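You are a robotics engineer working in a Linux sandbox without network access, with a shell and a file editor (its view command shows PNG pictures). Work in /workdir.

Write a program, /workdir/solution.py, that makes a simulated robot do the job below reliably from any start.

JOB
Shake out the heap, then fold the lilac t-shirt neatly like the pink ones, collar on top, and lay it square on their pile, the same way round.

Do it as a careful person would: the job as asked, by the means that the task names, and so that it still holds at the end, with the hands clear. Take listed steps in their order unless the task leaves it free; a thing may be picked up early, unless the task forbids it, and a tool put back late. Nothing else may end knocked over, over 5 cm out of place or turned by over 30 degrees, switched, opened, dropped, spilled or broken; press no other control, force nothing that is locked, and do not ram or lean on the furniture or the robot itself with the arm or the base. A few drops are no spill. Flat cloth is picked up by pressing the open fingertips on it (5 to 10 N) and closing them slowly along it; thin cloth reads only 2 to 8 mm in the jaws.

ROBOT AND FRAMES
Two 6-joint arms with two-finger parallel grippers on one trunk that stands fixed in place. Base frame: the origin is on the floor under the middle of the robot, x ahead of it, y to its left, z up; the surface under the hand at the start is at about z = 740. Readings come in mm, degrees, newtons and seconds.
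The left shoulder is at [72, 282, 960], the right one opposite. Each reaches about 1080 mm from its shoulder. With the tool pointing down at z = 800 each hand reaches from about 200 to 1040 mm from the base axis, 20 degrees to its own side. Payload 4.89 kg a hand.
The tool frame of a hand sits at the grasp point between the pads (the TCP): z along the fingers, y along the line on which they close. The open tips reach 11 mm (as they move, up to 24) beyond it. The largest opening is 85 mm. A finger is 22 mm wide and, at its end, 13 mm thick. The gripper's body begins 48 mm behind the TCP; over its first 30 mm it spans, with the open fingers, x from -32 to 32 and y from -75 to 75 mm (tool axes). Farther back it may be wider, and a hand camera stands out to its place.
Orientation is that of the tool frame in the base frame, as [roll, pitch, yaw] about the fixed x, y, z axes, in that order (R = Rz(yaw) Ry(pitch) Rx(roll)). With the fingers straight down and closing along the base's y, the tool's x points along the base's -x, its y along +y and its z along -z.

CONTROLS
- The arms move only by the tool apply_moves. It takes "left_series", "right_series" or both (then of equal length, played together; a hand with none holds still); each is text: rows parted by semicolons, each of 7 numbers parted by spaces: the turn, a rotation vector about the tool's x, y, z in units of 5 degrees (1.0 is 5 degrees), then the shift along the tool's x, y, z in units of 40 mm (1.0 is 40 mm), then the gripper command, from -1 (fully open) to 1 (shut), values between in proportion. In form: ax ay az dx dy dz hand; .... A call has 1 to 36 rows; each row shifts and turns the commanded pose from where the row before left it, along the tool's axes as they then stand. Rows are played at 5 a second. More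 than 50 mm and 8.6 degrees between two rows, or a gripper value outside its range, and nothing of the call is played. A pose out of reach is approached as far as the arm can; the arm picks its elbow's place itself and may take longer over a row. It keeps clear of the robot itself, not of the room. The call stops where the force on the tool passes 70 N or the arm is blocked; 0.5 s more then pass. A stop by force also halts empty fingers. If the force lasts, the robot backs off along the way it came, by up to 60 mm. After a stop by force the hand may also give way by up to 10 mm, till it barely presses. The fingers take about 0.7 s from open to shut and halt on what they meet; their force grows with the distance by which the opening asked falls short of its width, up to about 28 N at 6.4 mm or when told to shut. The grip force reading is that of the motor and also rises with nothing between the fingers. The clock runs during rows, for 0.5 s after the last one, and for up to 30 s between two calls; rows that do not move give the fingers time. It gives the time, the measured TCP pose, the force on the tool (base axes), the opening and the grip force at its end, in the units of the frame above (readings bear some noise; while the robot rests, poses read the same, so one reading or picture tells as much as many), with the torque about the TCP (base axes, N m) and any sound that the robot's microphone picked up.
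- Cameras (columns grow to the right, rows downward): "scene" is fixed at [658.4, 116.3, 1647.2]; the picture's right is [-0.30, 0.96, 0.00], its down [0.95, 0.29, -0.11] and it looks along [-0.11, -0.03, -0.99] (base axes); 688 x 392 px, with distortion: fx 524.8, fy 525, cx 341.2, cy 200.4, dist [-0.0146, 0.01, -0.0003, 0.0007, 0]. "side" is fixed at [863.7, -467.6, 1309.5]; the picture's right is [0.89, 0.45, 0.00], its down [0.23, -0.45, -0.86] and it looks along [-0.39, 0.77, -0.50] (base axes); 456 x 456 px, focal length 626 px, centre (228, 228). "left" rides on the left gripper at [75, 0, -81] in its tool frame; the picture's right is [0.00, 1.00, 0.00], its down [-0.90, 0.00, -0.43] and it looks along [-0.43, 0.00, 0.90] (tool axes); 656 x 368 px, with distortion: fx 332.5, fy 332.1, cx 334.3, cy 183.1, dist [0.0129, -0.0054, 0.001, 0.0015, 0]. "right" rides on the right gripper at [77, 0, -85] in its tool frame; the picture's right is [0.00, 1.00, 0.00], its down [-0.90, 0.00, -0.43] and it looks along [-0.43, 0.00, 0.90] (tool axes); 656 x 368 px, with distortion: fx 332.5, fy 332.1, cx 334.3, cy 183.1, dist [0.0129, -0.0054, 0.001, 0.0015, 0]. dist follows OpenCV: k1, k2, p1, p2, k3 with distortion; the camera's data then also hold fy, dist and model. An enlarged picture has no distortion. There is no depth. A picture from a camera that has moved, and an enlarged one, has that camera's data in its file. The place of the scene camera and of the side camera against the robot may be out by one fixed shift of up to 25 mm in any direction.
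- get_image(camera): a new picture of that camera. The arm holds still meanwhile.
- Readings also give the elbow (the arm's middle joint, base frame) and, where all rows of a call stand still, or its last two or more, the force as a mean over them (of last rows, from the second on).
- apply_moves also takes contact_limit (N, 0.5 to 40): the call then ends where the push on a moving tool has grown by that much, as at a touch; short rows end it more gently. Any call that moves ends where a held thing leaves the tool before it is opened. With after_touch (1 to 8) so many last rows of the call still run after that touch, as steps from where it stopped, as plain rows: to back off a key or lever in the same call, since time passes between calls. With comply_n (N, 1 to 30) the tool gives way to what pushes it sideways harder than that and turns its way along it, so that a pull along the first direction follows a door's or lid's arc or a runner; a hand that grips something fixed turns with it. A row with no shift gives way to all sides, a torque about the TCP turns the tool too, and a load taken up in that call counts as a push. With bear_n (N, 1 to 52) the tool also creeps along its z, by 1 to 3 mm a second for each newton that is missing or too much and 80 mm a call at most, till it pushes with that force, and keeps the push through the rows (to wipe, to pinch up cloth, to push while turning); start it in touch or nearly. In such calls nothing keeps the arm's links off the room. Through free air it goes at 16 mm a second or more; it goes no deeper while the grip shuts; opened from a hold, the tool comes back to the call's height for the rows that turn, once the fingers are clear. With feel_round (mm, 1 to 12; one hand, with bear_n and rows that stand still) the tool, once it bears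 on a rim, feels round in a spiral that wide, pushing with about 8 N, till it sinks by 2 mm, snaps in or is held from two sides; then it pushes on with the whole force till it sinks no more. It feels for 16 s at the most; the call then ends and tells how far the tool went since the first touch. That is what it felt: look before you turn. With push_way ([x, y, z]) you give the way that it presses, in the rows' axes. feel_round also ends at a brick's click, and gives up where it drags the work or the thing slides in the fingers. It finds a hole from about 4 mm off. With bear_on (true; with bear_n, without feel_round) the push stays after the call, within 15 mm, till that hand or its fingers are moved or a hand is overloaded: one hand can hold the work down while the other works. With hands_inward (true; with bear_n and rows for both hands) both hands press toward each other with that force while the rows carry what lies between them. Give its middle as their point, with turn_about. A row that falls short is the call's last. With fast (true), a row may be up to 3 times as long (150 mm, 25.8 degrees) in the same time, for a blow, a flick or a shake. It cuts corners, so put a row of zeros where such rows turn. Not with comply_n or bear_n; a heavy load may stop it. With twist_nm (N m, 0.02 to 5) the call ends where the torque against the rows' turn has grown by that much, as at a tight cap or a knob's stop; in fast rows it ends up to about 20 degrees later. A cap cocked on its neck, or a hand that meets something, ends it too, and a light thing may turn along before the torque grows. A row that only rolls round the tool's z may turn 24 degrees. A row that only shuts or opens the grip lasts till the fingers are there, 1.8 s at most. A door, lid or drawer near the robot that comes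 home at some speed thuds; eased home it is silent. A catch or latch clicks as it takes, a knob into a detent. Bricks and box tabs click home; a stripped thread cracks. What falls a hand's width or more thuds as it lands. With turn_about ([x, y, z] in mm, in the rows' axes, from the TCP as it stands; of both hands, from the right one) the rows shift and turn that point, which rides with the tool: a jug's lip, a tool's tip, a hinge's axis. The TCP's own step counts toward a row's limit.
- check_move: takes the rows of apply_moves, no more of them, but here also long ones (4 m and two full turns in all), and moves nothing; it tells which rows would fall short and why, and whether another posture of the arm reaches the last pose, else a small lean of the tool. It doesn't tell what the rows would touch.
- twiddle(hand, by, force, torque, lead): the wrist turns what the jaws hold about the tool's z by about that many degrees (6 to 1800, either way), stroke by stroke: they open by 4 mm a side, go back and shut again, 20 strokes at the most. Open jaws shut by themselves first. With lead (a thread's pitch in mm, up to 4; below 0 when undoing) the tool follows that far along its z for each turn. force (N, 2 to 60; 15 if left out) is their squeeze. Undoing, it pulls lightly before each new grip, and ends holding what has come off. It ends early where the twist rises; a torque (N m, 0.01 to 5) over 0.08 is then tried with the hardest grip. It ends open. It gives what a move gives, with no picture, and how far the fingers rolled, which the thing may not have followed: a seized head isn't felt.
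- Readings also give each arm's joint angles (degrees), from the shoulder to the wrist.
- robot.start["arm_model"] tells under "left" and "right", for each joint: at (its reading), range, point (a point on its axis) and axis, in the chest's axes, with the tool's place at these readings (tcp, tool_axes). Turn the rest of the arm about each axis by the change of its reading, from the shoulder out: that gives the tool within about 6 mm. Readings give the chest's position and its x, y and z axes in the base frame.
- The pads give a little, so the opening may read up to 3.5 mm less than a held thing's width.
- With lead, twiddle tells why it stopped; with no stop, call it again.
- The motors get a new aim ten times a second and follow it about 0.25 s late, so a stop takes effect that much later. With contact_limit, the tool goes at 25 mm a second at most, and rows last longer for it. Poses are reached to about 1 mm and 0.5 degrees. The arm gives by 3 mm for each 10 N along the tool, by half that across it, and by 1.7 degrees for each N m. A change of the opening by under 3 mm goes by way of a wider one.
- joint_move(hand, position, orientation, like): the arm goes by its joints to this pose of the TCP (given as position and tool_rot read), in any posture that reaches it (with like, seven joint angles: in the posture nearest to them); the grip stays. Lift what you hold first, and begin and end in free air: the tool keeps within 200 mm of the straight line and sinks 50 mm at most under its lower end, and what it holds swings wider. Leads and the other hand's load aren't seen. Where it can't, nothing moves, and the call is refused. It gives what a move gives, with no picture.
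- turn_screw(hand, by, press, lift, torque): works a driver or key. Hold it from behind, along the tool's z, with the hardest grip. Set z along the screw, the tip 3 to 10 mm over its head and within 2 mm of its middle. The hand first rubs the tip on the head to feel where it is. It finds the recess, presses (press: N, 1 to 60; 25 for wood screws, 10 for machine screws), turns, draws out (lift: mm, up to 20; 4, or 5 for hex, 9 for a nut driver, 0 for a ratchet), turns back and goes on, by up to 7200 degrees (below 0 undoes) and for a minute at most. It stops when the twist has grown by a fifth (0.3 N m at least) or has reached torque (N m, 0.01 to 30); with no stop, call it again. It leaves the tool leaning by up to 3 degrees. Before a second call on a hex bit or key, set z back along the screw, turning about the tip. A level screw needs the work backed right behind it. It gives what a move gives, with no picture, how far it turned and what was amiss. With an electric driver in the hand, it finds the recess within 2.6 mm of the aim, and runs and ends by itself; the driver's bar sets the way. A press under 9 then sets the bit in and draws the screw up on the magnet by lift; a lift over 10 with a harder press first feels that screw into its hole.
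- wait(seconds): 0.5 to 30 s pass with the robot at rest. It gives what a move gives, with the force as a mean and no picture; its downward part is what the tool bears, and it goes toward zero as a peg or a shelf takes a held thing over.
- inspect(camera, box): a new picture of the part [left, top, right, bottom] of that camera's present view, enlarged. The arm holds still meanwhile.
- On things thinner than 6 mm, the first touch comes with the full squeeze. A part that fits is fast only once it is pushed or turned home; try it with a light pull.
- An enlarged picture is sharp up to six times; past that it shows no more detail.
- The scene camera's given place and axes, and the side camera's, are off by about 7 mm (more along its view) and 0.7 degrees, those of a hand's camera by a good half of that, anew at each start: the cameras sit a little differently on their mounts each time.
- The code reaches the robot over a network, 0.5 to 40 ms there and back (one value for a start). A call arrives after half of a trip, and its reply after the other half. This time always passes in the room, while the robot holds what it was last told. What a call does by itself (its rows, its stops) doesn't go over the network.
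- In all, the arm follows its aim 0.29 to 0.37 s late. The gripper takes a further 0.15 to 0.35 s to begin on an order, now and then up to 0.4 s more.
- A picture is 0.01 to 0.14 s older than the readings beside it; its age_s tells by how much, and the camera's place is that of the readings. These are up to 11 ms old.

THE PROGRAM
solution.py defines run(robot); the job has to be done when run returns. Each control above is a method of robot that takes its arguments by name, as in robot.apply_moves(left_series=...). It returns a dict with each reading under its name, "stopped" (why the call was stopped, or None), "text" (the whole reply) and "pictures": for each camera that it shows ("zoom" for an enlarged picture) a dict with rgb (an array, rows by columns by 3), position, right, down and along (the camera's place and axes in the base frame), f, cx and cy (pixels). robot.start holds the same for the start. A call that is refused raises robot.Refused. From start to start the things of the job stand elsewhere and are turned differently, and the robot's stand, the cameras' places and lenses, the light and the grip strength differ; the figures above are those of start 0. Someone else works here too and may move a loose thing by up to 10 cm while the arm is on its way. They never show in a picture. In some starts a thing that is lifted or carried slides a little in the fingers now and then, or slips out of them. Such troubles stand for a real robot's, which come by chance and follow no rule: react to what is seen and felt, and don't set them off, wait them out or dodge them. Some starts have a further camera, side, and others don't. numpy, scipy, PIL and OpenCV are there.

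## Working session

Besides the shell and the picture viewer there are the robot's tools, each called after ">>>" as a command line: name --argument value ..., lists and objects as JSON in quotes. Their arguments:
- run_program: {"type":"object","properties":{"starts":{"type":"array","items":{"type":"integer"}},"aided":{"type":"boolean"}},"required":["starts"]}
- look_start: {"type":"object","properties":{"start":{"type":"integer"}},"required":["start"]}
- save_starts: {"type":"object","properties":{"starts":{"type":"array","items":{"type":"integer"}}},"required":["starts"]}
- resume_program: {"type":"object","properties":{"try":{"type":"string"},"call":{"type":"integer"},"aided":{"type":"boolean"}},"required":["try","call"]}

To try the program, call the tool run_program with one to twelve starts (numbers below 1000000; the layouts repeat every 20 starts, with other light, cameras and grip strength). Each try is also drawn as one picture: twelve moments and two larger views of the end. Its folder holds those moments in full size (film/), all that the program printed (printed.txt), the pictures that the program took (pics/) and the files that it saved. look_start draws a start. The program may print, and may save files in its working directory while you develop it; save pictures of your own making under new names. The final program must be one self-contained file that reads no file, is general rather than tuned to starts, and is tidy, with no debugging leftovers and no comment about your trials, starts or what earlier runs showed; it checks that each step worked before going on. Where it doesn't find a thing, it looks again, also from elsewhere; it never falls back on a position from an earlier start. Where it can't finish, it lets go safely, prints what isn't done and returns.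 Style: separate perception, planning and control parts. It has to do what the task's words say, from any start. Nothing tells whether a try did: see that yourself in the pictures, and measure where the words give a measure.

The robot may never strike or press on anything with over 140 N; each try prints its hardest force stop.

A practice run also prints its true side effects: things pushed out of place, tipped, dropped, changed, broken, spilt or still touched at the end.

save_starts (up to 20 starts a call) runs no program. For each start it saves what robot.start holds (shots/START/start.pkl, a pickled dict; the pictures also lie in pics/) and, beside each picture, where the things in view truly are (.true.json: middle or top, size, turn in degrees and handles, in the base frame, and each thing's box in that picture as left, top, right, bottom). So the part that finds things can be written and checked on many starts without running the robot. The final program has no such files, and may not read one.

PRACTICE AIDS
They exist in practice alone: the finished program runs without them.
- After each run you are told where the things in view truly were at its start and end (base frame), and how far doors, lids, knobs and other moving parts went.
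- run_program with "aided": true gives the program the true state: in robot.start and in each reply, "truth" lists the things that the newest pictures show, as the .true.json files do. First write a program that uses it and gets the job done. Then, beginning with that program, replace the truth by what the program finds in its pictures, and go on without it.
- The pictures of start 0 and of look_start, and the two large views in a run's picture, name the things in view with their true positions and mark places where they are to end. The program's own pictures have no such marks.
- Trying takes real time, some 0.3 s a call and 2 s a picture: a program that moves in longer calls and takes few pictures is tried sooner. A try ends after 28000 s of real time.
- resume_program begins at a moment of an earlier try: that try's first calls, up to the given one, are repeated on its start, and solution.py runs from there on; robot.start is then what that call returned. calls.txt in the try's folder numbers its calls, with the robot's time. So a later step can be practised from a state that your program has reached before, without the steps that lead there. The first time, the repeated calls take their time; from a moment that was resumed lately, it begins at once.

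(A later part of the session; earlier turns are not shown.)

```bash
cd /workdir && cat src/b_see.py src/c_shirt.py src/c_shirt2.py
```

```text
# --------------------------------------------------------------------------
# Perception: pictures seen from above
# --------------------------------------------------------------------------

CELL = 2.0
MAP_X, MAP_Y = np.meshgrid(np.arange(200.0, 1300.0, CELL), np.arange(-700.0, 800.0, CELL), indexing="ij")
MAP_ORIGIN = np.array([MAP_X[0, 0], MAP_Y[0, 0]])
MAP_XY = np.stack([MAP_X, MAP_Y], -1)
WOOD = np.array([1.22, 1.0, 0.72])
PILE_HEIGHT = 41.0


def cells(xy):
    return (np.asarray(xy, float) - MAP_ORIGIN) / CELL


def places(mask):
    return np.argwhere(mask) * CELL + MAP_ORIGIN


def sample(image, xy, order=1):
    rows, columns = np.moveaxis(cells(xy), -1, 0)
    return ndimage.map_coordinates(image, [rows, columns], order=order, mode="nearest")


def disc(radius):
    size = 2 * int(round(radius / CELL)) + 1
    return cv2.getStructuringElement(cv2.MORPH_ELLIPSE, (size, size))


def morph(mask, operation, radius):
    return cv2.morphologyEx(mask.astype(np.uint8), operation, disc(radius)) > 0


def largest(mask):
    count, labels, stats, _ = cv2.connectedComponentsWithStats(mask.astype(np.uint8))
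    return labels == 1 + np.argmax(stats[1:, cv2.CC_STAT_AREA]) if count > 1 else np.zeros_like(mask, bool)


def area(mask):
    return float(mask.sum()) * CELL ** 2


def project(picture, points):
    rays = points - picture["position"]
    depth = np.maximum(rays @ picture["along"], 1.0)
    x, y = rays @ picture["right"] / depth, rays @ picture["down"] / depth
    if picture.get("dist") is not None:
        k1, k2, p1, p2, k3 = picture["dist"]
        r2 = np.minimum(x * x + y * y, 3.0)
        gain = 1 + r2 * (k1 + r2 * (k2 + r2 * k3))
        x, y = x * gain + 2 * p1 * x * y + p2 * (r2 + 2 * x * x), y * gain + p1 * (r2 + 2 * y * y) + 2 * p2 * x * y
    return picture["cx"] + picture["f"] * x, picture["cy"] + picture.get("fy", picture["f"]) * y


def finger_mask(picture, reading, side):
    """The pixels of a hand camera's picture that its own fingers may hide."""
    frame = Rotation.from_euler("xyz", reading[side + "_tool_rot"], degrees=True)
    half = reading[side + "_opening"] / 2
    mask = np.zeros(picture["rgb"].shape[:2], np.uint8)
    tip = TIP - 13 * (half / 42.5) ** 3
    for sign in (1, -1):
        for low, high, thick, wide in ((-32, tip + 4, 18, 15), (-60, tip - 42, 40, 24)):
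            corners = [[x, sign * y, z] for x in (-wide, wide) for y in (half - 4, half + thick) for z in (low, high)]
            pixels = np.stack(project(picture, frame.apply(corners) + reading[side + "_position"]), -1)
            cv2.fillConvexPoly(mask, cv2.convexHull(np.clip(pixels, -3000, 3000).astype(np.int32)), 1)
    near = cv2.dilate(mask, np.ones((41, 41), np.uint8)) > 0
    dark = cv2.dilate((near & (picture["rgb"].max(-1) < 45)).astype(np.uint8), np.ones((9, 9), np.uint8))
    return (cv2.dilate(mask, np.ones((9, 9), np.uint8)) | dark) > 0


@dataclass
class View:
    """A picture with the pixels that the robot's own fingers hide, and its colour balance."""
    picture: dict
    hidden: np.ndarray
    balance: np.ndarray = field(default_factory=lambda: np.ones(3))

    def colours(self, grid, height):
        """The colours on a grid of places at this height over the table, and where they are seen."""
        points = np.dstack([grid, np.full(grid.shape[:2], TABLE_Z + height)])
        u, v = (a.astype(np.float32) for a in project(self.picture, points))
        colours = cv2.remap(self.picture["rgb"].astype(np.float32), u, v, cv2.INTER_LINEAR)
        clear = np.pad(~self.hidden[2:-2, 2:-2], 2).astype(np.uint8)
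        return colours * self.balance.astype(np.float32), cv2.remap(clear, u, v, cv2.INTER_NEAREST) > 0

    def from_above(self, height):
        return self.colours(MAP_XY, height)


def tints(colours):
    """Red and blue against green, as logarithms, and the brightness."""
    smooth = cv2.GaussianBlur(colours, (0, 0), 0.8) + 4
    return np.log(smooth[..., 0] / smooth[..., 1]), np.log(smooth[..., 2] / smooth[..., 1]), smooth.mean(-1)


def colour_balance(view):
    """Gains that give the table top, the commonest bright warm colour, a set tint."""
    colours, seen = replace(view, balance=np.ones(3)).from_above(0)
    red, blue, light = tints(colours)
    top = seen & (MAP_X > 520) & (MAP_X < 1000) & (MAP_Y < 560) & (red - blue > 0.12) & (blue < -0.05) & (light > 50)
    if top.sum() < 2000:
        return np.ones(3)
    return WOOD / np.exp([np.median(red[top]), 0, np.median(blue[top])])


def is_lilac(colours):
    red, blue, light = tints(colours)
    return (blue > 0.10) & (blue - red > -0.04) & (red > 0.0) & (light > 14)


def is_pink(colours):
    red, blue, light = tints(colours)
    return (red > 0.22) & (blue > -0.08) & (red - blue > 0.12) & (light > 35)


def is_grey(colours):
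    red, blue, light = tints(colours)
    return (blue > -0.2) & (blue < 0.06) & (red < 0.17) & (red > -0.08) & (light > 45)


def agreed(views, height, test):
    """Where every view that sees the place finds the test true, and where any view sees."""
    yes, known = np.ones(MAP_X.shape, bool), np.zeros(MAP_X.shape, bool)
    for view in views:
        colours, seen = view.from_above(height)
        yes &= test(colours) | ~seen
        known |= seen
    return yes & known, known


# --------------------------------------------------------------------------
# Perception: the room
# --------------------------------------------------------------------------

def line_steps(views, measure, region, axis, spans, least):
    """For each view and each map line that is seen over a least length: the step in a measure across it."""
    found = []
    for view in views:
        colours, seen = view.from_above(0)
        values = np.where(seen & region, measure(colours), np.nan)
        steps = np.mean([np.roll(values, -k, axis) - np.roll(values, k, axis) for k in spans], axis=0)
        enough = np.isfinite(steps).sum(1 - axis) * CELL > least
        step = np.full(len(enough), np.nan)
        step[enough] = np.nanmedian(np.compress(enough, steps, axis), 1 - axis)
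        found.append(step)
    return np.array(found)


def find_edge(views):
    """The table's near edge: the farthest sharp line that runs right across the pictures."""
    steps = line_steps(views, lambda c: np.log(tints(c)[2]), (MAP_X < 640) & (np.abs(MAP_Y) < 550), 0, (2,), 400)
    found = []
    for step in np.nan_to_num(np.abs(steps)):
        sharp = np.flatnonzero((step > 0.16) & (step == ndimage.maximum_filter1d(step, 7)))
        found += [MAP_ORIGIN[0] + CELL * sharp[-1]] if len(sharp) else []
    agreeing = [x for x in found if sum(abs(x - other) < 20 for other in found) > 1]
    return float(np.median(agreeing)) if agreeing else None


def find_wall(views, edge):
    strip = (MAP_X > edge + 15) & (MAP_X < edge + 200) & (MAP_Y > 450)
    steps = line_steps(views, lambda c: tints(c)[1] - 0.3 * np.log(tints(c)[2]), strip, 1, (2, 4, 6), 60)
    rise = ndimage.uniform_filter1d(np.nan_to_num(np.fmin.reduce(steps)), 3)
    return MAP_ORIGIN[1] + CELL * rise.argmax() if rise.max() > 0.06 else None


def bounding_box(mask, height):
    centre, (length, width), angle = cv2.minAreaRect(places(mask).astype(np.float32))
    return Box(np.array(centre), angle, length, width, height)


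def find_basket(views, room):
    height = 100.0
    grey, _ = agreed(views, height, is_grey)
    on_table = (MAP_X > room.edge + 60) & (MAP_X < room.edge + 760) & (MAP_Y < room.wall - 12)
    blob = largest(morph(morph(grey & on_table, cv2.MORPH_CLOSE, 6), cv2.MORPH_OPEN, 30))
    return bounding_box(blob, height) if area(blob) > 15000 else None


def pink_patch(views):
    pink, known = agreed(views, PILE_HEIGHT - 2, is_pink)
    return largest(morph(pink, cv2.MORPH_OPEN, 6)), known


def find_pile(views):
    """The top pink shirt, if it is wholly in sight; its angle points from the print to the collar."""
    pink, known = pink_patch(views)
    if area(pink) < 25000:
        return None
    whole = ndimage.binary_fill_holes(morph(pink, cv2.MORPH_CLOSE, 20))
    flower = largest(morph(whole & ~pink, cv2.MORPH_OPEN, 10))
    if area(flower) < 2000 or (morph(whole, cv2.MORPH_DILATE, 4) & ~known).sum() > 40:
        return None
    points = places(whole)
    centre = points.mean(0)
    rough = heading(centre - places(flower).mean(0))
    angles = rough + np.arange(-30, 30.1, 0.5)

    def extent(angle):
        local = Frame(centre, angle).local(points[::3])
        return np.percentile(local, [2, 98], axis=0)
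    angle = min(angles, key=lambda a: np.prod(np.diff(extent(a), axis=0)))
    low, high = extent(angle)
    length, width = (high - low) / 0.95
    return Box(Frame(centre, angle).point(*(low + high) / 2), float(wrap(angle)), length, width, PILE_HEIGHT)



# --------------------------------------------------------------------------
# Perception: the shirt
# --------------------------------------------------------------------------

# The flat shirt's landmarks: how far down from the neck, and how far out from the middle.
NAPE, NECK, SHOULDER, CUFF_TOP, CUFF_LOW, ARMPIT, HEM, HEM_MIDDLE, PRINT, MIDDLE = (np.array(p, float) for p in (
    (14, 0), (0, 55), (38, 152), (117, 266), (207, 208), (195, 172), (470, 174), (470, 0), (170, 0), (230, 0)))
HALF_RIM = [NAPE, NECK, SHOULDER, CUFF_TOP, CUFF_LOW, ARMPIT, HEM, HEM_MIDDLE]
SIDES = (1, -1)


def mirrored(points, side):
    return np.asarray(points, float) * [1, side]


def pattern(*corners, sides=SIDES):
    """Rows of a point and its outward normal along the rim, from corners of the left half, neck first."""
    rows = []
    for a, b in zip(corners, corners[1:]):
        count = max(int(distance(a, b) / 12), 1)
        rows += [[a + (k + 0.5) / count * (b - a), left_of(unit(b - a))] for k in range(count)]
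    return np.vstack([mirrored(rows, side) for side in sides])


WHOLE = pattern(*HALF_RIM)
STITCHED = np.vstack([pattern(NAPE, NECK), pattern(CUFF_TOP, CUFF_LOW), pattern(HEM, HEM_MIDDLE)])
PLAIN = np.vstack([pattern(NECK, SHOULDER, CUFF_TOP), pattern(CUFF_LOW, ARMPIT, HEM)])
TOP_END = pattern(NAPE, NECK, NECK + 0.7 * (SHOULDER - NECK))
BODY = np.vstack([TOP_END, pattern(ARMPIT + [45, 0], HEM, HEM_MIDDLE)])


class Outline:
    """A patch on the table: its rim, and every place's distance from it, below zero inside."""

    def __init__(self, mask):
        self.mask, self.area = mask, area(mask)
        outside, inside = (cv2.distanceTransform(m.astype(np.uint8), cv2.DIST_L2, 5) for m in (~mask, mask))
        self.gap = cv2.GaussianBlur(CELL * (outside - inside + mask - 0.5), (0, 0), 1.0)
        self.slopes = np.gradient(cv2.GaussianBlur(self.gap, (0, 0), 2.0), CELL)
        rim = max(cv2.findContours(mask.astype(np.uint8), cv2.RETR_EXTERNAL, cv2.CHAIN_APPROX_NONE)[0], key=len)
        self.rim = rim[:, 0, ::-1] * CELL + MAP_ORIGIN

    def normals(self, xy):
        return np.stack([sample(slope, xy, 0) for slope in self.slopes], -1)

    def tips(self, radius=36.0):
        """The rim's convex corners and how full of cloth a disc round each is."""
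        kernel = disc(radius).astype(np.float32)
        fullness = sample(cv2.filter2D(self.mask.astype(np.float32), -1, kernel / kernel.sum()), self.rim)
        fullness = ndimage.gaussian_filter1d(fullness, 2, mode="wrap")
        sharp = (fullness <= ndimage.minimum_filter1d(fullness, 25, mode="wrap")) & (fullness < max(0.44, fullness.min() + 0.01))
        return self.rim[sharp], fullness[sharp]

    def extreme(self, way, near=None, within=np.inf):
        """The rim's farthest point in a direction, among those near a place."""
        beyond = 0 if near is None else np.maximum(np.linalg.norm(self.rim - near, axis=1) - within, 0)
        return self.rim[np.argmax(self.rim @ unit(way) - 3 * beyond)]

    def inward(self, point, radius=50.0):
        cloth = places(self.mask)
        return unit(cloth[np.linalg.norm(cloth - point, axis=1) < radius].mean(0) - point)

    def _reach(self, frame, starts, way):
        lengths = np.arange(0.0, 400.0)
        outside = sample(self.gap, frame.world(starts[:, None] + lengths[:, None] * way)) > 0
        return np.where(outside.any(1), outside.argmax(1), lengths[-1])

    def breadths(self, frame, alongs, side):
        """How far the patch goes out to one side of the frame's axis, at these places along it."""
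        return self._reach(frame, np.outer(alongs, [1, 0]), [0, side])

    def ends(self, frame, acrosses, way, start=120.0):
        """Where along the frame the patch ends, forwards or backwards, at these places across it."""
        return start + way * self._reach(frame, np.outer(acrosses, [0, 1]) + [start, 0], [way, 0])


def flat_shirt():
    """The flat shirt's outline, drawn at some place on the map, and its frame there."""
    frame = Frame(MAP_XY.mean((0, 1)) - MIDDLE, 0.0)
    corners = frame.world(np.vstack([HALF_RIM, mirrored(HALF_RIM[::-1], -1)]))
    mask = cv2.fillPoly(np.zeros(MAP_X.shape, np.uint8), [np.round(cells(corners)[:, ::-1]).astype(np.int32)], 1)
    return Outline(mask > 0), frame


FLAT, FLAT_FRAME = flat_shirt()


def lilac_patch(views, height):
    """Where the shirt is, where it is lilac, and where any view sees."""
    votes, count = np.zeros(MAP_X.shape, np.float32), np.zeros(MAP_X.shape, np.float32)
    for view in views:
        colours, seen = view.from_above(height)
        votes += is_lilac(colours) & seen
        count += seen
    lilac = cv2.GaussianBlur(votes / np.maximum(count, 1), (0, 0), 1.5) > 0.5
    patch = largest(morph(morph(lilac, cv2.MORPH_CLOSE, 4), cv2.MORPH_OPEN, 4))
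    return ndimage.binary_fill_holes(patch), lilac, count > 0


def wholly_seen(views, height):
    mask, _, known = lilac_patch(views, height)
    return area(mask) > 15000 and area(morph(mask, cv2.MORPH_DILATE, 6) & ~known) < 300


def stitch_marks(view, height):
    """The places on the shirt's rim beside which a dark line runs, as it does at hem, cuffs and collar."""
    mask = lilac_patch([view], height)[0]
    if not mask.any():
        return np.zeros((0, 2))
    outline = Outline(mask)
    rim = ndimage.gaussian_filter1d(outline.rim, 5, axis=0, mode="wrap")
    normals = ndimage.gaussian_filter1d(outline.normals(outline.rim), 5, axis=0, mode="wrap")
    normals /= np.maximum(np.linalg.norm(normals, axis=1, keepdims=True), 1e-6)
    strip = view.colours(rim[:, None] - np.arange(5.0, 24.0)[:, None] * normals[:, None], height)[0]
    light = ndimage.gaussian_filter(np.log(strip.mean(-1) + 4), (5, 0.7), mode=("wrap", "nearest"))
    dip = np.minimum(light[:, :-8], light[:, 8:]) - light[:, 4:-4]
    return rim[dip.max(1) > 0.036]


class Silhouette(Outline):
    """The lilac shirt as seen from above."""

    def __init__(self, views, height):
        mask, lilac, known = lilac_patch(views, height)
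        if area(mask) < 4000:
            raise Trouble("the lilac shirt is not in sight")
        super().__init__(mask)
        self.middle = places(mask).mean(0)
        self.flower = largest(morph(mask & ~lilac & known, cv2.MORPH_OPEN, 4))
        marks = np.vstack([stitch_marks(view, height) for view in views])
        self.stitched = np.zeros(MAP_X.shape, bool)
        self.stitched[tuple(np.round(cells(marks[np.abs(sample(self.gap, marks)) < 12])).astype(int).T)] = True
        self.stitched = morph(self.stitched, cv2.MORPH_DILATE, 12)

    def agreement(self, part, poses, slack):
        """For each pose and each point of a pattern: where it lies, and how well the rim runs there, from 0 to 1."""
        axes = pose_axes(poses)
        points, normals = poses[:, None, :2] + (part[:, 0] - MIDDLE) @ axes, part[:, 1] @ axes
        facing = np.sum(self.normals(points) * normals, -1)
        return points, np.clip((facing - 0.5) / 0.35, 0, 1) / (1 + (sample(self.gap, points) / slack) ** 4)

    def match(self, part, frame, slack):
        return float(self.agreement(part, pose_of(frame)[None], slack)[1].mean())

    def align(self, part, frame):
        """The frame near the given one that best lays the pattern on the rim."""
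        return frame_of(climb(lambda poses, slack: self.agreement(part, poses, slack)[1].mean(1), pose_of(frame), 6)[1])


def pose_of(frame):
    """The place of the shirt's middle and its heading, as one row."""
    return np.r_[frame.world(MIDDLE), frame.angle]


def frame_of(pose):
    return Frame(Frame(pose[:2], pose[2]).world(-MIDDLE), float(wrap(pose[2])))


def pose_axes(poses):
    along = direction(poses[:, 2]).T
    return np.stack([along, along[:, ::-1] * [-1, 1]], 1)


def climb(score, pose, least_slack):
    """The best score near a pose, and its pose, in ever finer steps."""
    steps = np.array(list(itertools.product((0, -1, 1), repeat=3)), float)
    for size in (12, 8, 5, 3, 2, 1):
        nearby = pose + steps * [size, size, size / 3]
        values = score(nearby, least_slack + 0.7 * size)
        pose = nearby[values.argmax()]
    return values.max(), pose


def likeness(shape, poses, slack):
    """How well the flat shirt at these poses explains the rim, its stitching and the print, and holds all the cloth."""
    total = 0.0
    for part, bonus in ((STITCHED, 1.0), (PLAIN, -0.7)):
        points, agreement = shape.agreement(part, poses, slack)
        total += np.sum(agreement * (1 + bonus * sample(shape.stitched, points, 0)), 1)
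    rim = (shape.rim[::8] - poses[:, None, :2]) @ pose_axes(poses).transpose(0, 2, 1)
    total -= 1.5 * np.clip((sample(FLAT.gap, FLAT_FRAME.world(rim + MIDDLE), 0) - 15) / 50, 0, 1.5).sum(1)
    if area(shape.flower) > 1200:
        off = poses[:, :2] + (PRINT - MIDDLE) @ pose_axes(poses) - places(shape.flower).mean(0)
        total += 8 - 24 * np.clip((np.linalg.norm(off, axis=1) - 45) / 60, 0, 1)
    return total / len(WHOLE)


def find_shirt(shape):
    """The frame of the shirt's flat part, or None where no pose is clearly the best."""
    trials = np.array([[*Frame(tip, angle).world(MIDDLE - mirrored(landmark, side)), angle]
                       for tip in shape.tips()[0] for landmark in (HEM, CUFF_TOP, NECK) for side in SIDES
                       for angle in np.arange(0.0, 360.0, 6.0)])
    found = []
    for trial in trials[np.argsort(-likeness(shape, trials, 20.0))[:60]]:
        if sum(abs(wrap(trial[2] - pose[2])) < 25 for _, pose in found) < 3:
            found.append(climb(lambda poses, slack: likeness(shape, poses, slack), trial, 11))
    best, pose = max(found, key=lambda entry: entry[0])
    second = max((value for value, other in found if abs(wrap(other[2] - pose[2])) > 40), default=0.0)
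    return frame_of(pose) if best > 0.33 and best - second > 0.075 else None


def hem_corners(shape, frame):
    return [shape.extreme(mirrored([1, 1], side) @ frame.axes()) for side in SIDES]


def sleeve_tips(shape, frame):
    return [shape.extreme(mirrored([-0.35, 1], side) @ frame.axes()) for side in SIDES]


def shortfall(frame, points, landmark):
    """How far two places are from the flat shirt's left and right landmark, taken together."""
    return sum(distance(point, frame.world(mirrored(landmark, side))) for point, side in zip(points, SIDES))


def shows_print(shape, frame):
    return area(shape.flower) > 1200 and distance(places(shape.flower).mean(0), frame.world(PRINT)) < 75


def find_free_edge(shape, ends):
    """Of a shirt that hung between two hands: the corner that hung lowest, and the held end to which its hem leads."""
    across = unit(ends["left"] - ends["right"])
    apex = shape.extreme(-left_of(across))
    mates = [shape.extreme(OUTWARD[side] * across, ends[side], 50) for side in HANDS]

    def hem_like(mate):
        line = np.linspace(apex, mate, 30)
        return (40 * sample(shape.stitched, line, 0).mean() - np.abs(sample(shape.gap, line)).mean()
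                - max(distance(apex, mate) - 340, 0) / 5)
    return [apex, max(mates, key=hem_like)]


# --------------------------------------------------------------------------
# Perception: checks on the folds. Each gives the shirt's frame, or None.
# --------------------------------------------------------------------------

FOLDED_WIDTH = 206.0
LOWER_BODY = np.arange(240.0, 441.0, 20.0)
STRIP = np.arange(60.0, 441.0, 20.0)
BUNDLE = np.arange(50.0, 201.0, 15.0)


def at_neck(shape, frame):
    return Frame(frame.point(shape.ends(frame, [-55, 55], -1).mean(), 0), frame.angle)


def centred(shape, frame, alongs):
    """The frame moved onto the line midway between the two long edges, and the widths across it."""
    left, right = (shape.breadths(frame, alongs, side) for side in SIDES)
    slope, offset = np.polyfit(alongs, (left - right) / 2, 1)
    return at_neck(shape, Frame(frame.point(0, offset), frame.angle + np.degrees(np.arctan(slope)))), left + right


def check_flat(shape, frame, lane):
    """Face down near the lane, at its full length and width."""
    if area(shape.flower) > 1200 or abs(wrap(frame.angle - lane.angle)) > 20:
        return None
    frame = at_neck(shape, shape.align(BODY, frame))
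    hem = shape.ends(frame, np.arange(-120, 121, 40), 1)
    sides = np.array([shape.breadths(frame, LOWER_BODY, side) for side in SIDES])
    flat = (shape.match(TOP_END, frame, 14) > 0.7 and np.median(hem) > 455 and hem.min() > 443
            and sides.min() > 138 and np.median(sides.sum(0)) > 325)
    return frame if flat else None


def check_first_side(shape, frame):
    folded, flat = shape.breadths(frame, STRIP, 1), shape.breadths(frame, LOWER_BODY, -1)
    return frame if 76 < folded.min() and folded.max() < 130 and flat.min() > 130 else None


def check_second_side(shape, frame):
    frame, widths = centred(shape, frame, STRIP)
    even = np.abs(widths - FOLDED_WIDTH).max() < 35 and abs(np.median(widths) - FOLDED_WIDTH) < 20
    return frame if even and shape.ends(frame, [-70, 0, 70], 1).min() > 430 else None


def check_bundle(shape, frame, slack=0.0):
    frame, widths = centred(shape, frame, BUNDLE)
    lengths = shape.ends(frame, np.arange(-75, 76, 25), 1)
    width, length = np.median(widths), np.median(lengths)
    sized = abs(width - FOLDED_WIDTH) < 24 + slack and abs(length - HEM[0] / 2) < 21 + slack
    even = np.ptp(widths) < 30 + 2 * slack and np.ptp(lengths) < 24 + slack and shape.area < 1.06 * width * length
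    return frame if sized and even else None


def bundle_middle(shape, frame):
    return frame.point(np.median(shape.ends(frame, np.arange(-75, 76, 25), 1)) / 2, 0)


def pile_shift(views, pile):
    """How far the pile has moved, judged by the pink that shows beside the shirt on it."""
    pink = morph(agreed(views, PILE_HEIGHT - 2, is_pink)[0], cv2.MORPH_OPEN, 6)
    if area(pink) < 3000:
        return np.zeros(2)
    low, high = np.percentile(pile.local(places(pink)), [1, 99], axis=0)
    half = np.array([pile.length, pile.width]) / 2
    return (np.where(high - half > 28, high - half, 0) + np.where(low + half < -28, low + half, 0)) @ pile.axes()
```

```bash
cd /workdir && cat src/d_plan.py src/d_plan2.py
```

```text
# --------------------------------------------------------------------------
# Planning: arms
# --------------------------------------------------------------------------

@dataclass
class Pose:
    """Where the shut fingertips are, how the hand is turned, and the opening asked."""
    tip: np.ndarray
    yaw: float
    lean: np.ndarray = field(default_factory=lambda: np.zeros(2))
    opening: float = 0.0
    freedom: str = "any"

    def between(self, other, share):
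        def mix(a, b):
            return a + share * (np.asarray(b, float) - a)
        return replace(other, tip=mix(self.tip, other.tip), yaw=float(mix(self.yaw, other.yaw)),
                       lean=mix(self.lean, other.lean))

    def raised(self, by, **changes):
        return replace(self, tip=self.tip + by * UP, **changes)

    def rotation(self):
        return tool_rotation(self.yaw, self.lean)[0]


def width_of(poses):
    return distance(poses["left"].tip[:2], poses["right"].tip[:2])


def ends_of(ways):
    return {side: way[-1] for side, way in ways.items()}


def facing_of(poses):
    """The heading square to the line between the hands, counted the way round that the arms are crossed."""
    def square(back):
        left, right = (poses[side].tip - back * poses[side].rotation().apply(UP) for side in HANDS)
        return wrap(heading(left - right) - 90)
    return square(300) + wrap(square(0) - square(300))


def stages(starts, ends, both):
    """Poses of the two hands on the way to their ends; where both move and turn far, they go round each other."""
    turn = facing_of(ends) - facing_of(starts)
    circling = both and abs(turn) > 70
    count = max(max(distance(ends[side].tip, starts[side].tip) / 130, abs(ends[side].yaw - starts[side].yaw) / 45,
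                    circling * abs(turn) / 30, 1) for side in HANDS)
    for share in np.linspace(0, 1, int(np.ceil(count)) + 1)[1:-1]:
        poses = {side: starts[side].between(ends[side], share) for side in HANDS}
        middle = Frame((poses["left"].tip + poses["right"].tip)[:2] / 2, facing_of(starts) + share * turn)
        half = ((1 - share) * width_of(starts) + share * width_of(ends)) / 2
        for side, pose in poses.items():
            if circling:
                pose.tip[:2] = middle.point(0, OUTWARD[side] * half)
            if distance(ends[side].tip, starts[side].tip) > 1:
                pose.freedom = "any"
        yield poses
    yield ends


@dataclass
class Grip:
    """A place to pinch: the fingers close along the heading, give or take the leeway."""
    xy: np.ndarray
    closing: float
    leeway: float = 0.0
    height: float = 0.0
    opening: float = 40.0
    force: float = 6.0
    roll: float = 0.0


class Arm:
    """Kinematics of one arm, and a hull of spheres round its links."""
    UPPER, FORE, INSET, WRIST, HAND = 425.0, 392.0, 134.0, 100.0, 242.0
    RADII = np.array([62, 62, 70, 72, 64] + [50] * 4 + [48] * 3 + [46] * 5 + [42, 28, 28, 32, 26, 17, 17, 12, 12], float)
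    FINGERS = 4

    def __init__(self, side, start):
        self.out = OUTWARD[side]
        self.base = np.add(start["chest position"], start["arm_model"][side]["point"][0])

    def bearing(self, xy):
        """The heading of the arm's plane when the hand is over this place."""
        reach = np.asarray(xy[:2]) - self.base[:2]
        return heading(reach) + self.out * np.degrees(np.arcsin(min(self.INSET / np.linalg.norm(reach), 1)))

    def posture(self, tips, yaws, leans, openings):
        """For each pose: how strained the joints are (0 is at ease), and the hull's centres."""
        frames = tool_rotation(yaws, leans).as_matrix()
        x, y, z = frames[..., 0], frames[..., 1], frames[..., 2]
        tcp = tips - TIP * z
        centre = tcp - self.HAND * z
        reach = centre - self.base
        radius = np.maximum(np.hypot(reach[:, 0], reach[:, 1]), self.INSET + 1)
        turn = np.arctan2(reach[:, 1], reach[:, 0]) + self.out * np.arcsin(self.INSET / radius)
        ahead = np.c_[np.cos(turn), np.sin(turn), np.zeros(len(turn))]
        axis = np.cross(UP, ahead)
        link = np.cross(z, axis)
        link /= np.maximum(np.linalg.norm(link, axis=1, keepdims=True), 1e-6)
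        wrist = reach - self.WRIST * link
        u, v = np.sum(wrist * ahead, 1), wrist[:, 2]
        span = np.hypot(u, v)
        cosine = (span ** 2 + self.UPPER ** 2 - self.FORE ** 2) / (2 * self.UPPER * span)
        shoulder = np.arctan2(u, v) - np.arccos(np.clip(cosine, -1, 1))
        elbow = self.base + self.UPPER * (np.sin(shoulder)[:, None] * ahead + np.cos(shoulder)[:, None] * UP)
        wrist = self.base + u[:, None] * ahead + v[:, None] * UP
        fore = wrist - elbow
        pitch = np.degrees(np.arctan2(np.sum(fore * ahead, 1), fore[:, 2])
                           - np.arctan2(np.sum(link * ahead, 1), link[:, 2])) + 90
        swing = np.degrees(np.arcsin(np.clip(np.sum(z * axis, 1), -1, 1)))
        roll = np.degrees(np.arctan2(np.sum(np.cross(-link, x) * z, 1), -np.sum(link * x, 1)))
        expected = np.degrees(turn) - yaws
        roll = expected + wrap(roll - expected)
        strain = np.max([(span - 780) / 30, (330 - span) / 60, (np.abs(swing) - 50) / 18, (np.abs(roll) - 155) / 15,
                         (pitch - 195) / 20, (15 - pitch) / 20, (260 - radius) / 50], axis=0)
        inward = -self.out * axis
        hull = [self.base + 138 * inward + share * (elbow - self.base) for share in (0.25, 0.5, 0.75)]
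        hull += [elbow + 150 * inward, elbow + 20 * inward]
        hull += [elbow + 7 * inward + share * fore for share in (0.2, 0.4, 0.6, 0.8)]
        hull += [wrist + step * inward for step in (-10, 65, 134)]
        hull += [centre - 115 * link, centre - 50 * link, centre - 28 * z, centre + 40 * z, centre + 105 * z]
        half = np.reshape(openings, (-1, 1)) / 2
        hull += [tcp - 85 * z] + [tcp - 60 * z + sign * (34 + half / 3) * y for sign in (1, -1)]
        hull += [tcp - 88 * z + 80 * x, tcp - 85 * z - 48 * x]
        hull += [tcp + ahead * z + sign * (half + out) * y for ahead, out in ((-18, 10), (12, 5)) for sign in (1, -1)]
        return np.maximum(strain, 0), np.stack(hull, 1)


class Planner:
    """Picks the hands' lean along given ways so that the arms reach and stay clear."""
    LEANS = np.array([[0.0, 0.0]] + [size * direction(angle) for size in (10, 20, 30, 40, 52, 64, 76)
                                     for angle in range(0, 360, 20)])
    PITCHES = np.array([0.0, 8, -8, 16, -16, 24, -24, 32, -32, 40, -40])
    LIMIT = 1.0

    def __init__(self, start, room):
        self.arms = {side: Arm(side, start) for side in HANDS}
        self.room = room
        self.caution = 0.0

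    def _options(self, pose):
        if pose.freedom == "none":
            return np.array([pose.lean], float)
        return np.vstack([pose.lean, self.LEANS])

    def _room_risk(self, hull):
        radii, room = Arm.RADII, self.room
        finger = np.arange(len(radii)) >= len(radii) - Arm.FINGERS
        sill = np.where(hull[..., 0] < 350, 45, 0)
        risk = [(70 - (room.wall - sill - hull[..., 1] - radii)) / 50,
                (60 - (room.edge + 800 - hull[..., 0] - radii)) / 40]
        over_table = np.hypot(np.maximum(room.edge - hull[..., 0], 0), np.maximum(hull[..., 2] - TABLE_Z, 0))
        risk.append(np.where(finger, 0, (14 - (over_table - radii)) / 12))
        if room.pile is not None:
            beside = finger & (hull[..., 2] < TABLE_Z + room.pile.height)
            risk.append(np.where(beside, (28 - (room.pile.level_gap(hull) - radii)) / 14,
                                 np.where(finger, 0, (12 - (room.pile.gap(hull) - radii)) / 14)))
        if room.basket is not None:
            risk.append((32 - (room.basket.gap(hull) - radii)) / 22)
        return np.maximum(np.max(risk, axis=(0, 2)), 0)

    def _arm_risk(self, hull, other):
        """The risk that the arms meet, for hulls that broadcast against each other."""
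        hull, other = hull.astype(np.float32), other.astype(np.float32)
        squares = (np.sum(hull ** 2, -1)[..., :, None] + np.sum(other ** 2, -1)[..., None, :]
                   - 2 * hull @ np.swapaxes(other, -1, -2))
        gaps = np.sqrt(np.maximum(squares, 0)) - (Arm.RADII[:, None] + Arm.RADII).astype(np.float32)
        return np.maximum((55 + self.caution - gaps.min((-1, -2))) / 38, 0)

    @staticmethod
    def _price(risk):
        return 6 * risk ** 2 + 40 * np.maximum(risk - 0.7, 0)

    def _choose_leans(self, side, way, others):
        """Cheapest sequence of leans, by dynamic programming; the first pose stays."""
        total, before, back, options = np.zeros(1), np.array([way[0].lean]), [], []
        for pose, other in zip(way[1:], others[1:]):
            leans = self._options(pose)
            count = len(leans)
            strain, hull = self.arms[side].posture(np.tile(pose.tip, (count, 1)), np.full(count, pose.yaw), leans,
                                                   pose.opening)
            risk = np.maximum(strain, self._room_risk(hull))
            if other is not None:
                risk = np.maximum(risk, self._arm_risk(hull, other))
            cost = self._price(risk) + np.sum((leans - pose.lean) ** 2, 1) / 40 ** 2
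            steps = total + np.sum((leans[:, None] - before) ** 2, -1) / 22 ** 2
            back.append(steps.argmin(1))
            options.append(leans)
            total, before = steps.min(1) + cost, leans
        pick, chosen = int(total.argmin()), []
        for pose, leans, source in zip(way[:0:-1], options[::-1], back[::-1]):
            chosen.append(replace(pose, lean=leans[pick]))
            pick = source[pick]
        return [way[0]] + chosen[::-1]

    def _hull(self, side, way):
        return self.arms[side].posture(np.array([p.tip for p in way]), np.array([p.yaw for p in way]),
                                       np.array([p.lean for p in way]), np.array([p.opening for p in way]))

    def plan(self, now, goals):
        """Ways of equal length for both hands through their goals, and the worst risk on them."""
        count = len(next(iter(goals.values())))
        ways = {side: [now[side]] for side in HANDS}
        for index in range(count):
            ends = {side: goals[side][index] if side in goals else replace(now[side], freedom="none") for side in HANDS}
            for poses in stages(ends_of(ways), ends, len(goals) == 2):
                for side in HANDS:
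                    ways[side].append(poses[side])
        chosen = {side: ways[side] if side not in goals else None for side in HANDS}
        order = list(goals)
        for side in order + order[:len(order) - 1]:
            other = chosen[OTHER[side]]
            others = [None] * len(ways[side]) if other is None else self._hull(OTHER[side], other)[1]
            chosen[side] = self._choose_leans(side, ways[side], others)
        return chosen, self.rate(chosen, order)

    def rate(self, ways, moving, tolerance=1.0):
        """The worst risk on the ways; a way may start from a tight spot if it gets no tighter.

        The tolerance eases only the limits that the robot also guards: its reach and its own arms.
        """
        present = self._risk({side: [way[0]] * 2 for side, way in ways.items()}, moving, tolerance)
        return self._risk(ways, moving, tolerance) / max(1.0, present + 0.1)

    def _risk(self, ways, moving, tolerance):
        fine = {side: [a.between(b, share) for a, b in zip(way, way[1:]) for share in (0.5, 1.0)]
                for side, way in ways.items()}
        postures = {side: self._hull(side, fine[side]) for side in HANDS}
        risks = [self._arm_risk(postures["left"][1], postures["right"][1]) / tolerance]
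        for side in moving:
            risks += [postures[side][0] / tolerance, self._room_risk(postures[side][1])]
        return float(np.max(risks))

    def _stances(self, side, grip):
        """The hand's possible poses on a grip, with their costs and hulls. Both fingertips stay level."""
        bearing = self.arms[side].bearing(grip.xy)
        poses, costs = [], []
        for deviation, half_turn in itertools.product(np.unique(np.linspace(-1, 1, 7) * grip.leeway), (0, 180)):
            yaw = bearing + wrap(grip.closing + deviation + half_turn - 90 - bearing)
            for pitch in self.PITCHES:
                lowest_edge = 10 * np.sin(np.radians(abs(pitch)))
                xy = grip.xy + np.clip(pitch / 2, -8, 8) * direction(yaw)
                lean = pitch * direction(yaw) + grip.roll * direction(grip.closing)
                poses.append(Pose(at(xy, grip.height + lowest_edge), yaw, lean, grip.opening, "none"))
                costs.append((pitch / 35) ** 2 + (deviation / 45) ** 2 + ((yaw - bearing) / 110) ** 2)
        strain, hull = self._hull(side, poses)
        risks = np.maximum(strain, self._room_risk(hull))
        best = np.argsort(np.add(costs, self._price(risks)))[:60]
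        return [poses[i] for i in best], np.add(costs, self._price(risks))[best], risks[best], hull[best]

    def _stance_sets(self, grips):
        """For each combination of yaws the cheapest poses of the gripping hands, with cost and risk."""
        poses, costs, risks, hulls = zip(*(self._stances(side, grip) for side, grip in grips.items()))
        cost, risk = costs[0], risks[0]
        if len(grips) == 2:
            clash = self._arm_risk(hulls[0][:, None], hulls[1])
            cost = costs[0][:, None] + costs[1] + self._price(clash)
            risk = np.maximum(np.maximum.outer(*risks), clash)
        sets = {}
        for index in zip(*np.unravel_index(np.argsort(cost, axis=None)[:1500], cost.shape)):
            chosen = {side: options[i] for side, options, i in zip(grips, poses, index)}
            sets.setdefault(tuple(pose.yaw for pose in chosen.values()), (cost[index], risk[index], chosen, grips))
        return list(sets.values())

    def choose_grips(self, choices, idle, afterwards):
        """Of several sets of grips, the one that suits the arms best, there and on the ways afterwards."""
        sets = sorted((entry for grips in choices for entry in self._stance_sets(grips)), key=lambda entry: entry[0])
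        rated = []
        for cost, risk, poses, grips in [entry for entry in sets if entry[1] <= self.LIMIT][:8]:
            if rated and cost > min(rated, key=lambda entry: entry[0])[0]:
                break
            later = self.plan({**idle, **poses}, afterwards(poses, grips))[1]
            if later <= self.LIMIT:
                rated.append((cost + self._price(later) / 2, poses, grips))
        if not rated:
            raise Unreachable("the arms cannot get at the cloth there")
        return min(rated, key=lambda entry: entry[0])[1:]


# --------------------------------------------------------------------------
# Planning: what to do with the cloth
# --------------------------------------------------------------------------

HEM_GRIP = HEM - [8, 14]
HEM_LANDING = 22.0
FOLD_GRIP = 40.0


def choose_lane(room):
    """The frame in which the flat shirt, collar towards the robot, has most room to be folded."""
    best, best_score = None, -np.inf
    necks = np.stack(np.meshgrid(room.edge + np.arange(-20.0, 45, 10),
                                 room.pile.centre[1] + np.arange(250.0, 650, 5)), -1).reshape(-1, 2)
    for angle in np.arange(-20.0, 10.1, 2.5):
        def placed(points):
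            return necks[:, None] + Frame(np.zeros(2), angle).world(points)
        rim = placed(WHOLE[::2, 0])
        cuffs = placed([[150, 255], [150, -255]])
        gaps = [room.pile.level_gap(rim), room.pile.level_gap(placed([[450, -195]])) - 10, room.pile.level_gap(cuffs) - 10,
                room.wall - 200 - rim[..., 1], cuffs[..., 0] - room.edge - 30]
        if room.basket:
            gaps += [room.basket.level_gap(rim) - 5, room.basket.level_gap(placed([HEM_GRIP])) - 78]
        score = (np.minimum(np.min([gap.min(1) for gap in gaps], axis=0), 30) - 0.25 * abs(angle)
                 + 0.1 * (necks[:, 0] - room.edge) - 0.4 * np.maximum(necks[:, 0] - 450, 0))
        if score.max() > best_score:
            best, best_score = Frame(necks[score.argmax()], angle), score.max()
    return best


def vantage(xy, height, lean=0.0, opening=FULL_OPENING):
    """A pose from which a hand's camera looks at the table."""
    return Pose(at(xy, height), 0.0, np.array([lean, 0.0]), opening)


def outliers(shape, room, held_before):
    """The shirt's corners, those first that stick out most and have room round them."""
    tips, fullness = shape.tips()
    scores = np.linalg.norm(tips - shape.middle, axis=1) - 300 * fullness + 2 * np.minimum(room.free(tips), 50)
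    for place in held_before:
        scores -= 150 * (np.linalg.norm(tips - place, axis=1) < 80)
    return list(tips[np.argsort(-scores)])


def tip_grip(shape, room, tip, inset):
    """A grip just inside a corner of the shirt, or as much farther in as the fingers need room."""
    inward = shape.inward(tip)
    spots = tip + inset * inward + np.outer(np.arange(0, 90, 5), unit(inward + unit(shape.middle - tip)))
    roomy = (np.abs(room.pile.level_gap(spots)) > 40) & (spots[:, 0] > room.edge + 16) & (sample(shape.gap, spots) < 0)
    if room.basket:
        roomy &= room.basket.level_gap(spots) > 45
    xy = spots[roomy.argmax()]
    return Grip(xy, heading(inward), 90.0, room.surface(xy) + min(distance(xy, spots[0]) / 4, 10))


def hand_orders(grips):
    return [dict(zip(HANDS, order)) for order in (grips, grips[::-1])]


def closing_slide(pose, grip):
    """The hand follows the closing inwards, so that the inner finger does not drag the cloth."""
    line = direction(pose.yaw + 90)
    return line * (line @ direction(grip.closing)) * 0.4 * grip.opening


def held(pose, xy, height, turn=0.0, lean=(0.0, 0.0)):
    """A pose on the way of a hand that holds cloth; the planner may change its lean."""
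    return Pose(at(xy, height), pose.yaw + turn, np.array(lean, float), 0.0)


def pair_way(poses, stations):
    """Ways for two hands that carry the shirt.

    A station is the place between them, the way they face, their height, their distance and, if given, their lean forwards.
    """
    return {side: [held(pose, Frame(place, angle).point(0, OUTWARD[side] * width / 2), height, angle - facing_of(poses),
                        sum(lean) * direction(angle))
                   for place, angle, height, width, *lean in stations] for side, pose in poses.items()}


def joined(*parts):
    return {side: [pose for part in parts for pose in part[side]] for side in parts[0]}


def eased(ways, arms):
    """The ways with no wrist turned far; the cloth twists a little instead."""
    def ease(side, pose):
        bearing = arms[side].bearing(pose.tip)
        return replace(pose, yaw=float(np.clip(pose.yaw, bearing - 100, bearing + 100)))
    return {side: [ease(side, pose) for pose in way] for side, way in ways.items()}


def lift_off(poses, towards, height=170.0):
    """The first station: up from the table, and a part of the way to a place."""
    middle = (poses["left"].tip + poses["right"].tip)[:2] / 2
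    return middle + 0.25 * (towards - middle), 0.88 * facing_of(poses), height, 0.9 * width_of(poses)


def hang_by_one(pose, room):
    """The left hand lifts the shirt clear, then trails it out to the left."""
    top = np.array([room.edge + 290, room.wall - 690])
    end = np.array([room.edge + 70, room.wall - 215])
    up = [held(pose, pose.tip[:2] + 0.3 * (top - pose.tip[:2]), 230), held(pose, top, 610)]
    down = [held(pose, top, 570), held(pose, top + 0.62 * (end - top), 270), held(pose, end, 26)]
    return {"left": up}, {"left": down}


def hang_by_two(poses, lane, drop):
    """Both hands lift the shirt, spread between them, till it hangs clear."""
    top = lane.point(270, 0)
    return pair_way(poses, [lift_off(poses, top), (top, lane.angle / 2, drop + 90, width_of(poses))])


def trail_lengthwise(poses, lane, room, drop):
    """Both hands lay the hanging shirt down towards the robot, so that its lowest part lies flat."""
    width = width_of(poses)
    across = max(range(-40, 61, 5), key=lambda offset: room.free(lane.world(
        [[along, offset + out] for along in (300, 370) for out in (200, -174)])).min() - 0.05 * abs(offset))
    start, end = lane.point(390, across), lane.point(room.edge + 55 - lane.centre[0], across)
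    return pair_way(poses, [(start, lane.angle, drop + 35, width), (end, lane.angle / 2, 26, width)])


def hang_by_hem(poses, lane):
    return pair_way(poses, [lift_off(poses, lane.point(150, 0)), (lane.point(130, 0), lane.angle, 550, width_of(poses))])


def trail_by_hem(poses, lane):
    """Both hands lay the hanging shirt in the lane, collar first."""
    stations = ((-25, 498), (40, 408), (HEM_GRIP[0] - 40, 36), (HEM_GRIP[0], 8))
    return pair_way(poses, [(lane.point(along, 0), lane.angle, height, width_of(poses)) for along, height in stations])


def edge_grip(frame, edge, inward, opening, beyond=6.0, **more):
    """A grip whose outer finger comes down so far beyond a place on the rim, and the place under its inner finger."""
    inward = np.asarray(inward, float)
    return (Grip(frame.world(edge + (opening / 2 - beyond) * inward), heading(inward @ frame.axes()), opening=opening, **more),
            edge + (opening - beyond) * inward)


def side_fold(shape, frame, side, beyond):
    """The grips on the sleeve and on the hem of one side, each with the place and height to which it is taken."""
    alongs = np.array([125.0, shape.ends(frame, [125 * side], 1)[0] - 22])
    moves = []
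    for along, edge, line, opening, height in zip(alongs, shape.breadths(frame, alongs, side), (107, 103), (40, 34),
                                                  (26, 22) if side > 0 else (34, 24)):
        grip, bitten = edge_grip(frame, np.array([along, side * edge]), [0, -side], opening, beyond, leeway=30.0)
        moves.append((grip, frame.point(along, 2 * side * line - bitten[1]), height))
    return moves


def half_fold(shape, frame, beyond):
    """The same for the two grips on the hem that lay it behind the collar."""
    moves = []
    for across, edge in zip((72, -72), shape.ends(frame, [72, -72], 1)):
        grip, bitten = edge_grip(frame, np.array([edge, across]), [-1, 0], 46, beyond, leeway=30.0, height=4.0, force=8.0)
        moves.append((grip, frame.point(HEM_LANDING + edge - bitten[0], across), 38))
    return moves


def fold_arc(pose, start, end, landing):
    """A hand's way from one place on the table over to another, turning the cloth over."""
    radius = distance(start, end) / 2
    way = []
    for angle in (40, 90, 140, 180):
        share = (1 - np.cos(np.radians(angle))) / 2
        height = 4 + 0.8 * radius * np.sin(np.radians(angle)) + (landing - 4) * np.sqrt(share)
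        lean = (1 - share) * pose.lean + 35 * share * unit(start - end)
        way.append(held(pose, pose.tip[:2] + share * (end - pose.tip[:2]), height, 0.0, lean))
    return way


def bundle_grips(shape, frame, room, beyond):
    """The two grips on the folded shirt's fold."""
    return [edge_grip(frame, np.array([edge, across]), [-1, 0], 52, beyond, leeway=15.0, force=10.0, roll=12.0,
                      height=14 + room.surface(frame.point(edge - 40, across)))[0]
            for across, edge in zip((78, -78), shape.ends(frame, [78, -78], 1))]


def lay_on_pile(poses, bundle, length, target):
    """Both hands lift the folded shirt by its fold and trail it over the pile, which brings the collar on top."""
    width, hang = width_of(poses), length - 15
    start = (poses["left"].tip + poses["right"].tip) / 2

    def over_bundle(back, rise):
        return start[:2] - back * direction(bundle.angle), facing_of(poses), start[2] - TABLE_Z + rise, width

    def over_pile(along, height, lean):
        return target.point(along + FOLD_GRIP - length / 2, 0), target.angle, PILE_HEIGHT + height, width, lean
    return (pair_way(poses, [over_bundle(50, 110), over_bundle(140, hang + 70), over_pile(hang + 20, hang + 45, 10)]),
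            pair_way(poses, [over_pile(hang + 20, hang + 12, 10), over_pile(hang / 2 + 8, hang / 2 + 8, 30),
                             over_pile(0, 24, 50)]))
```

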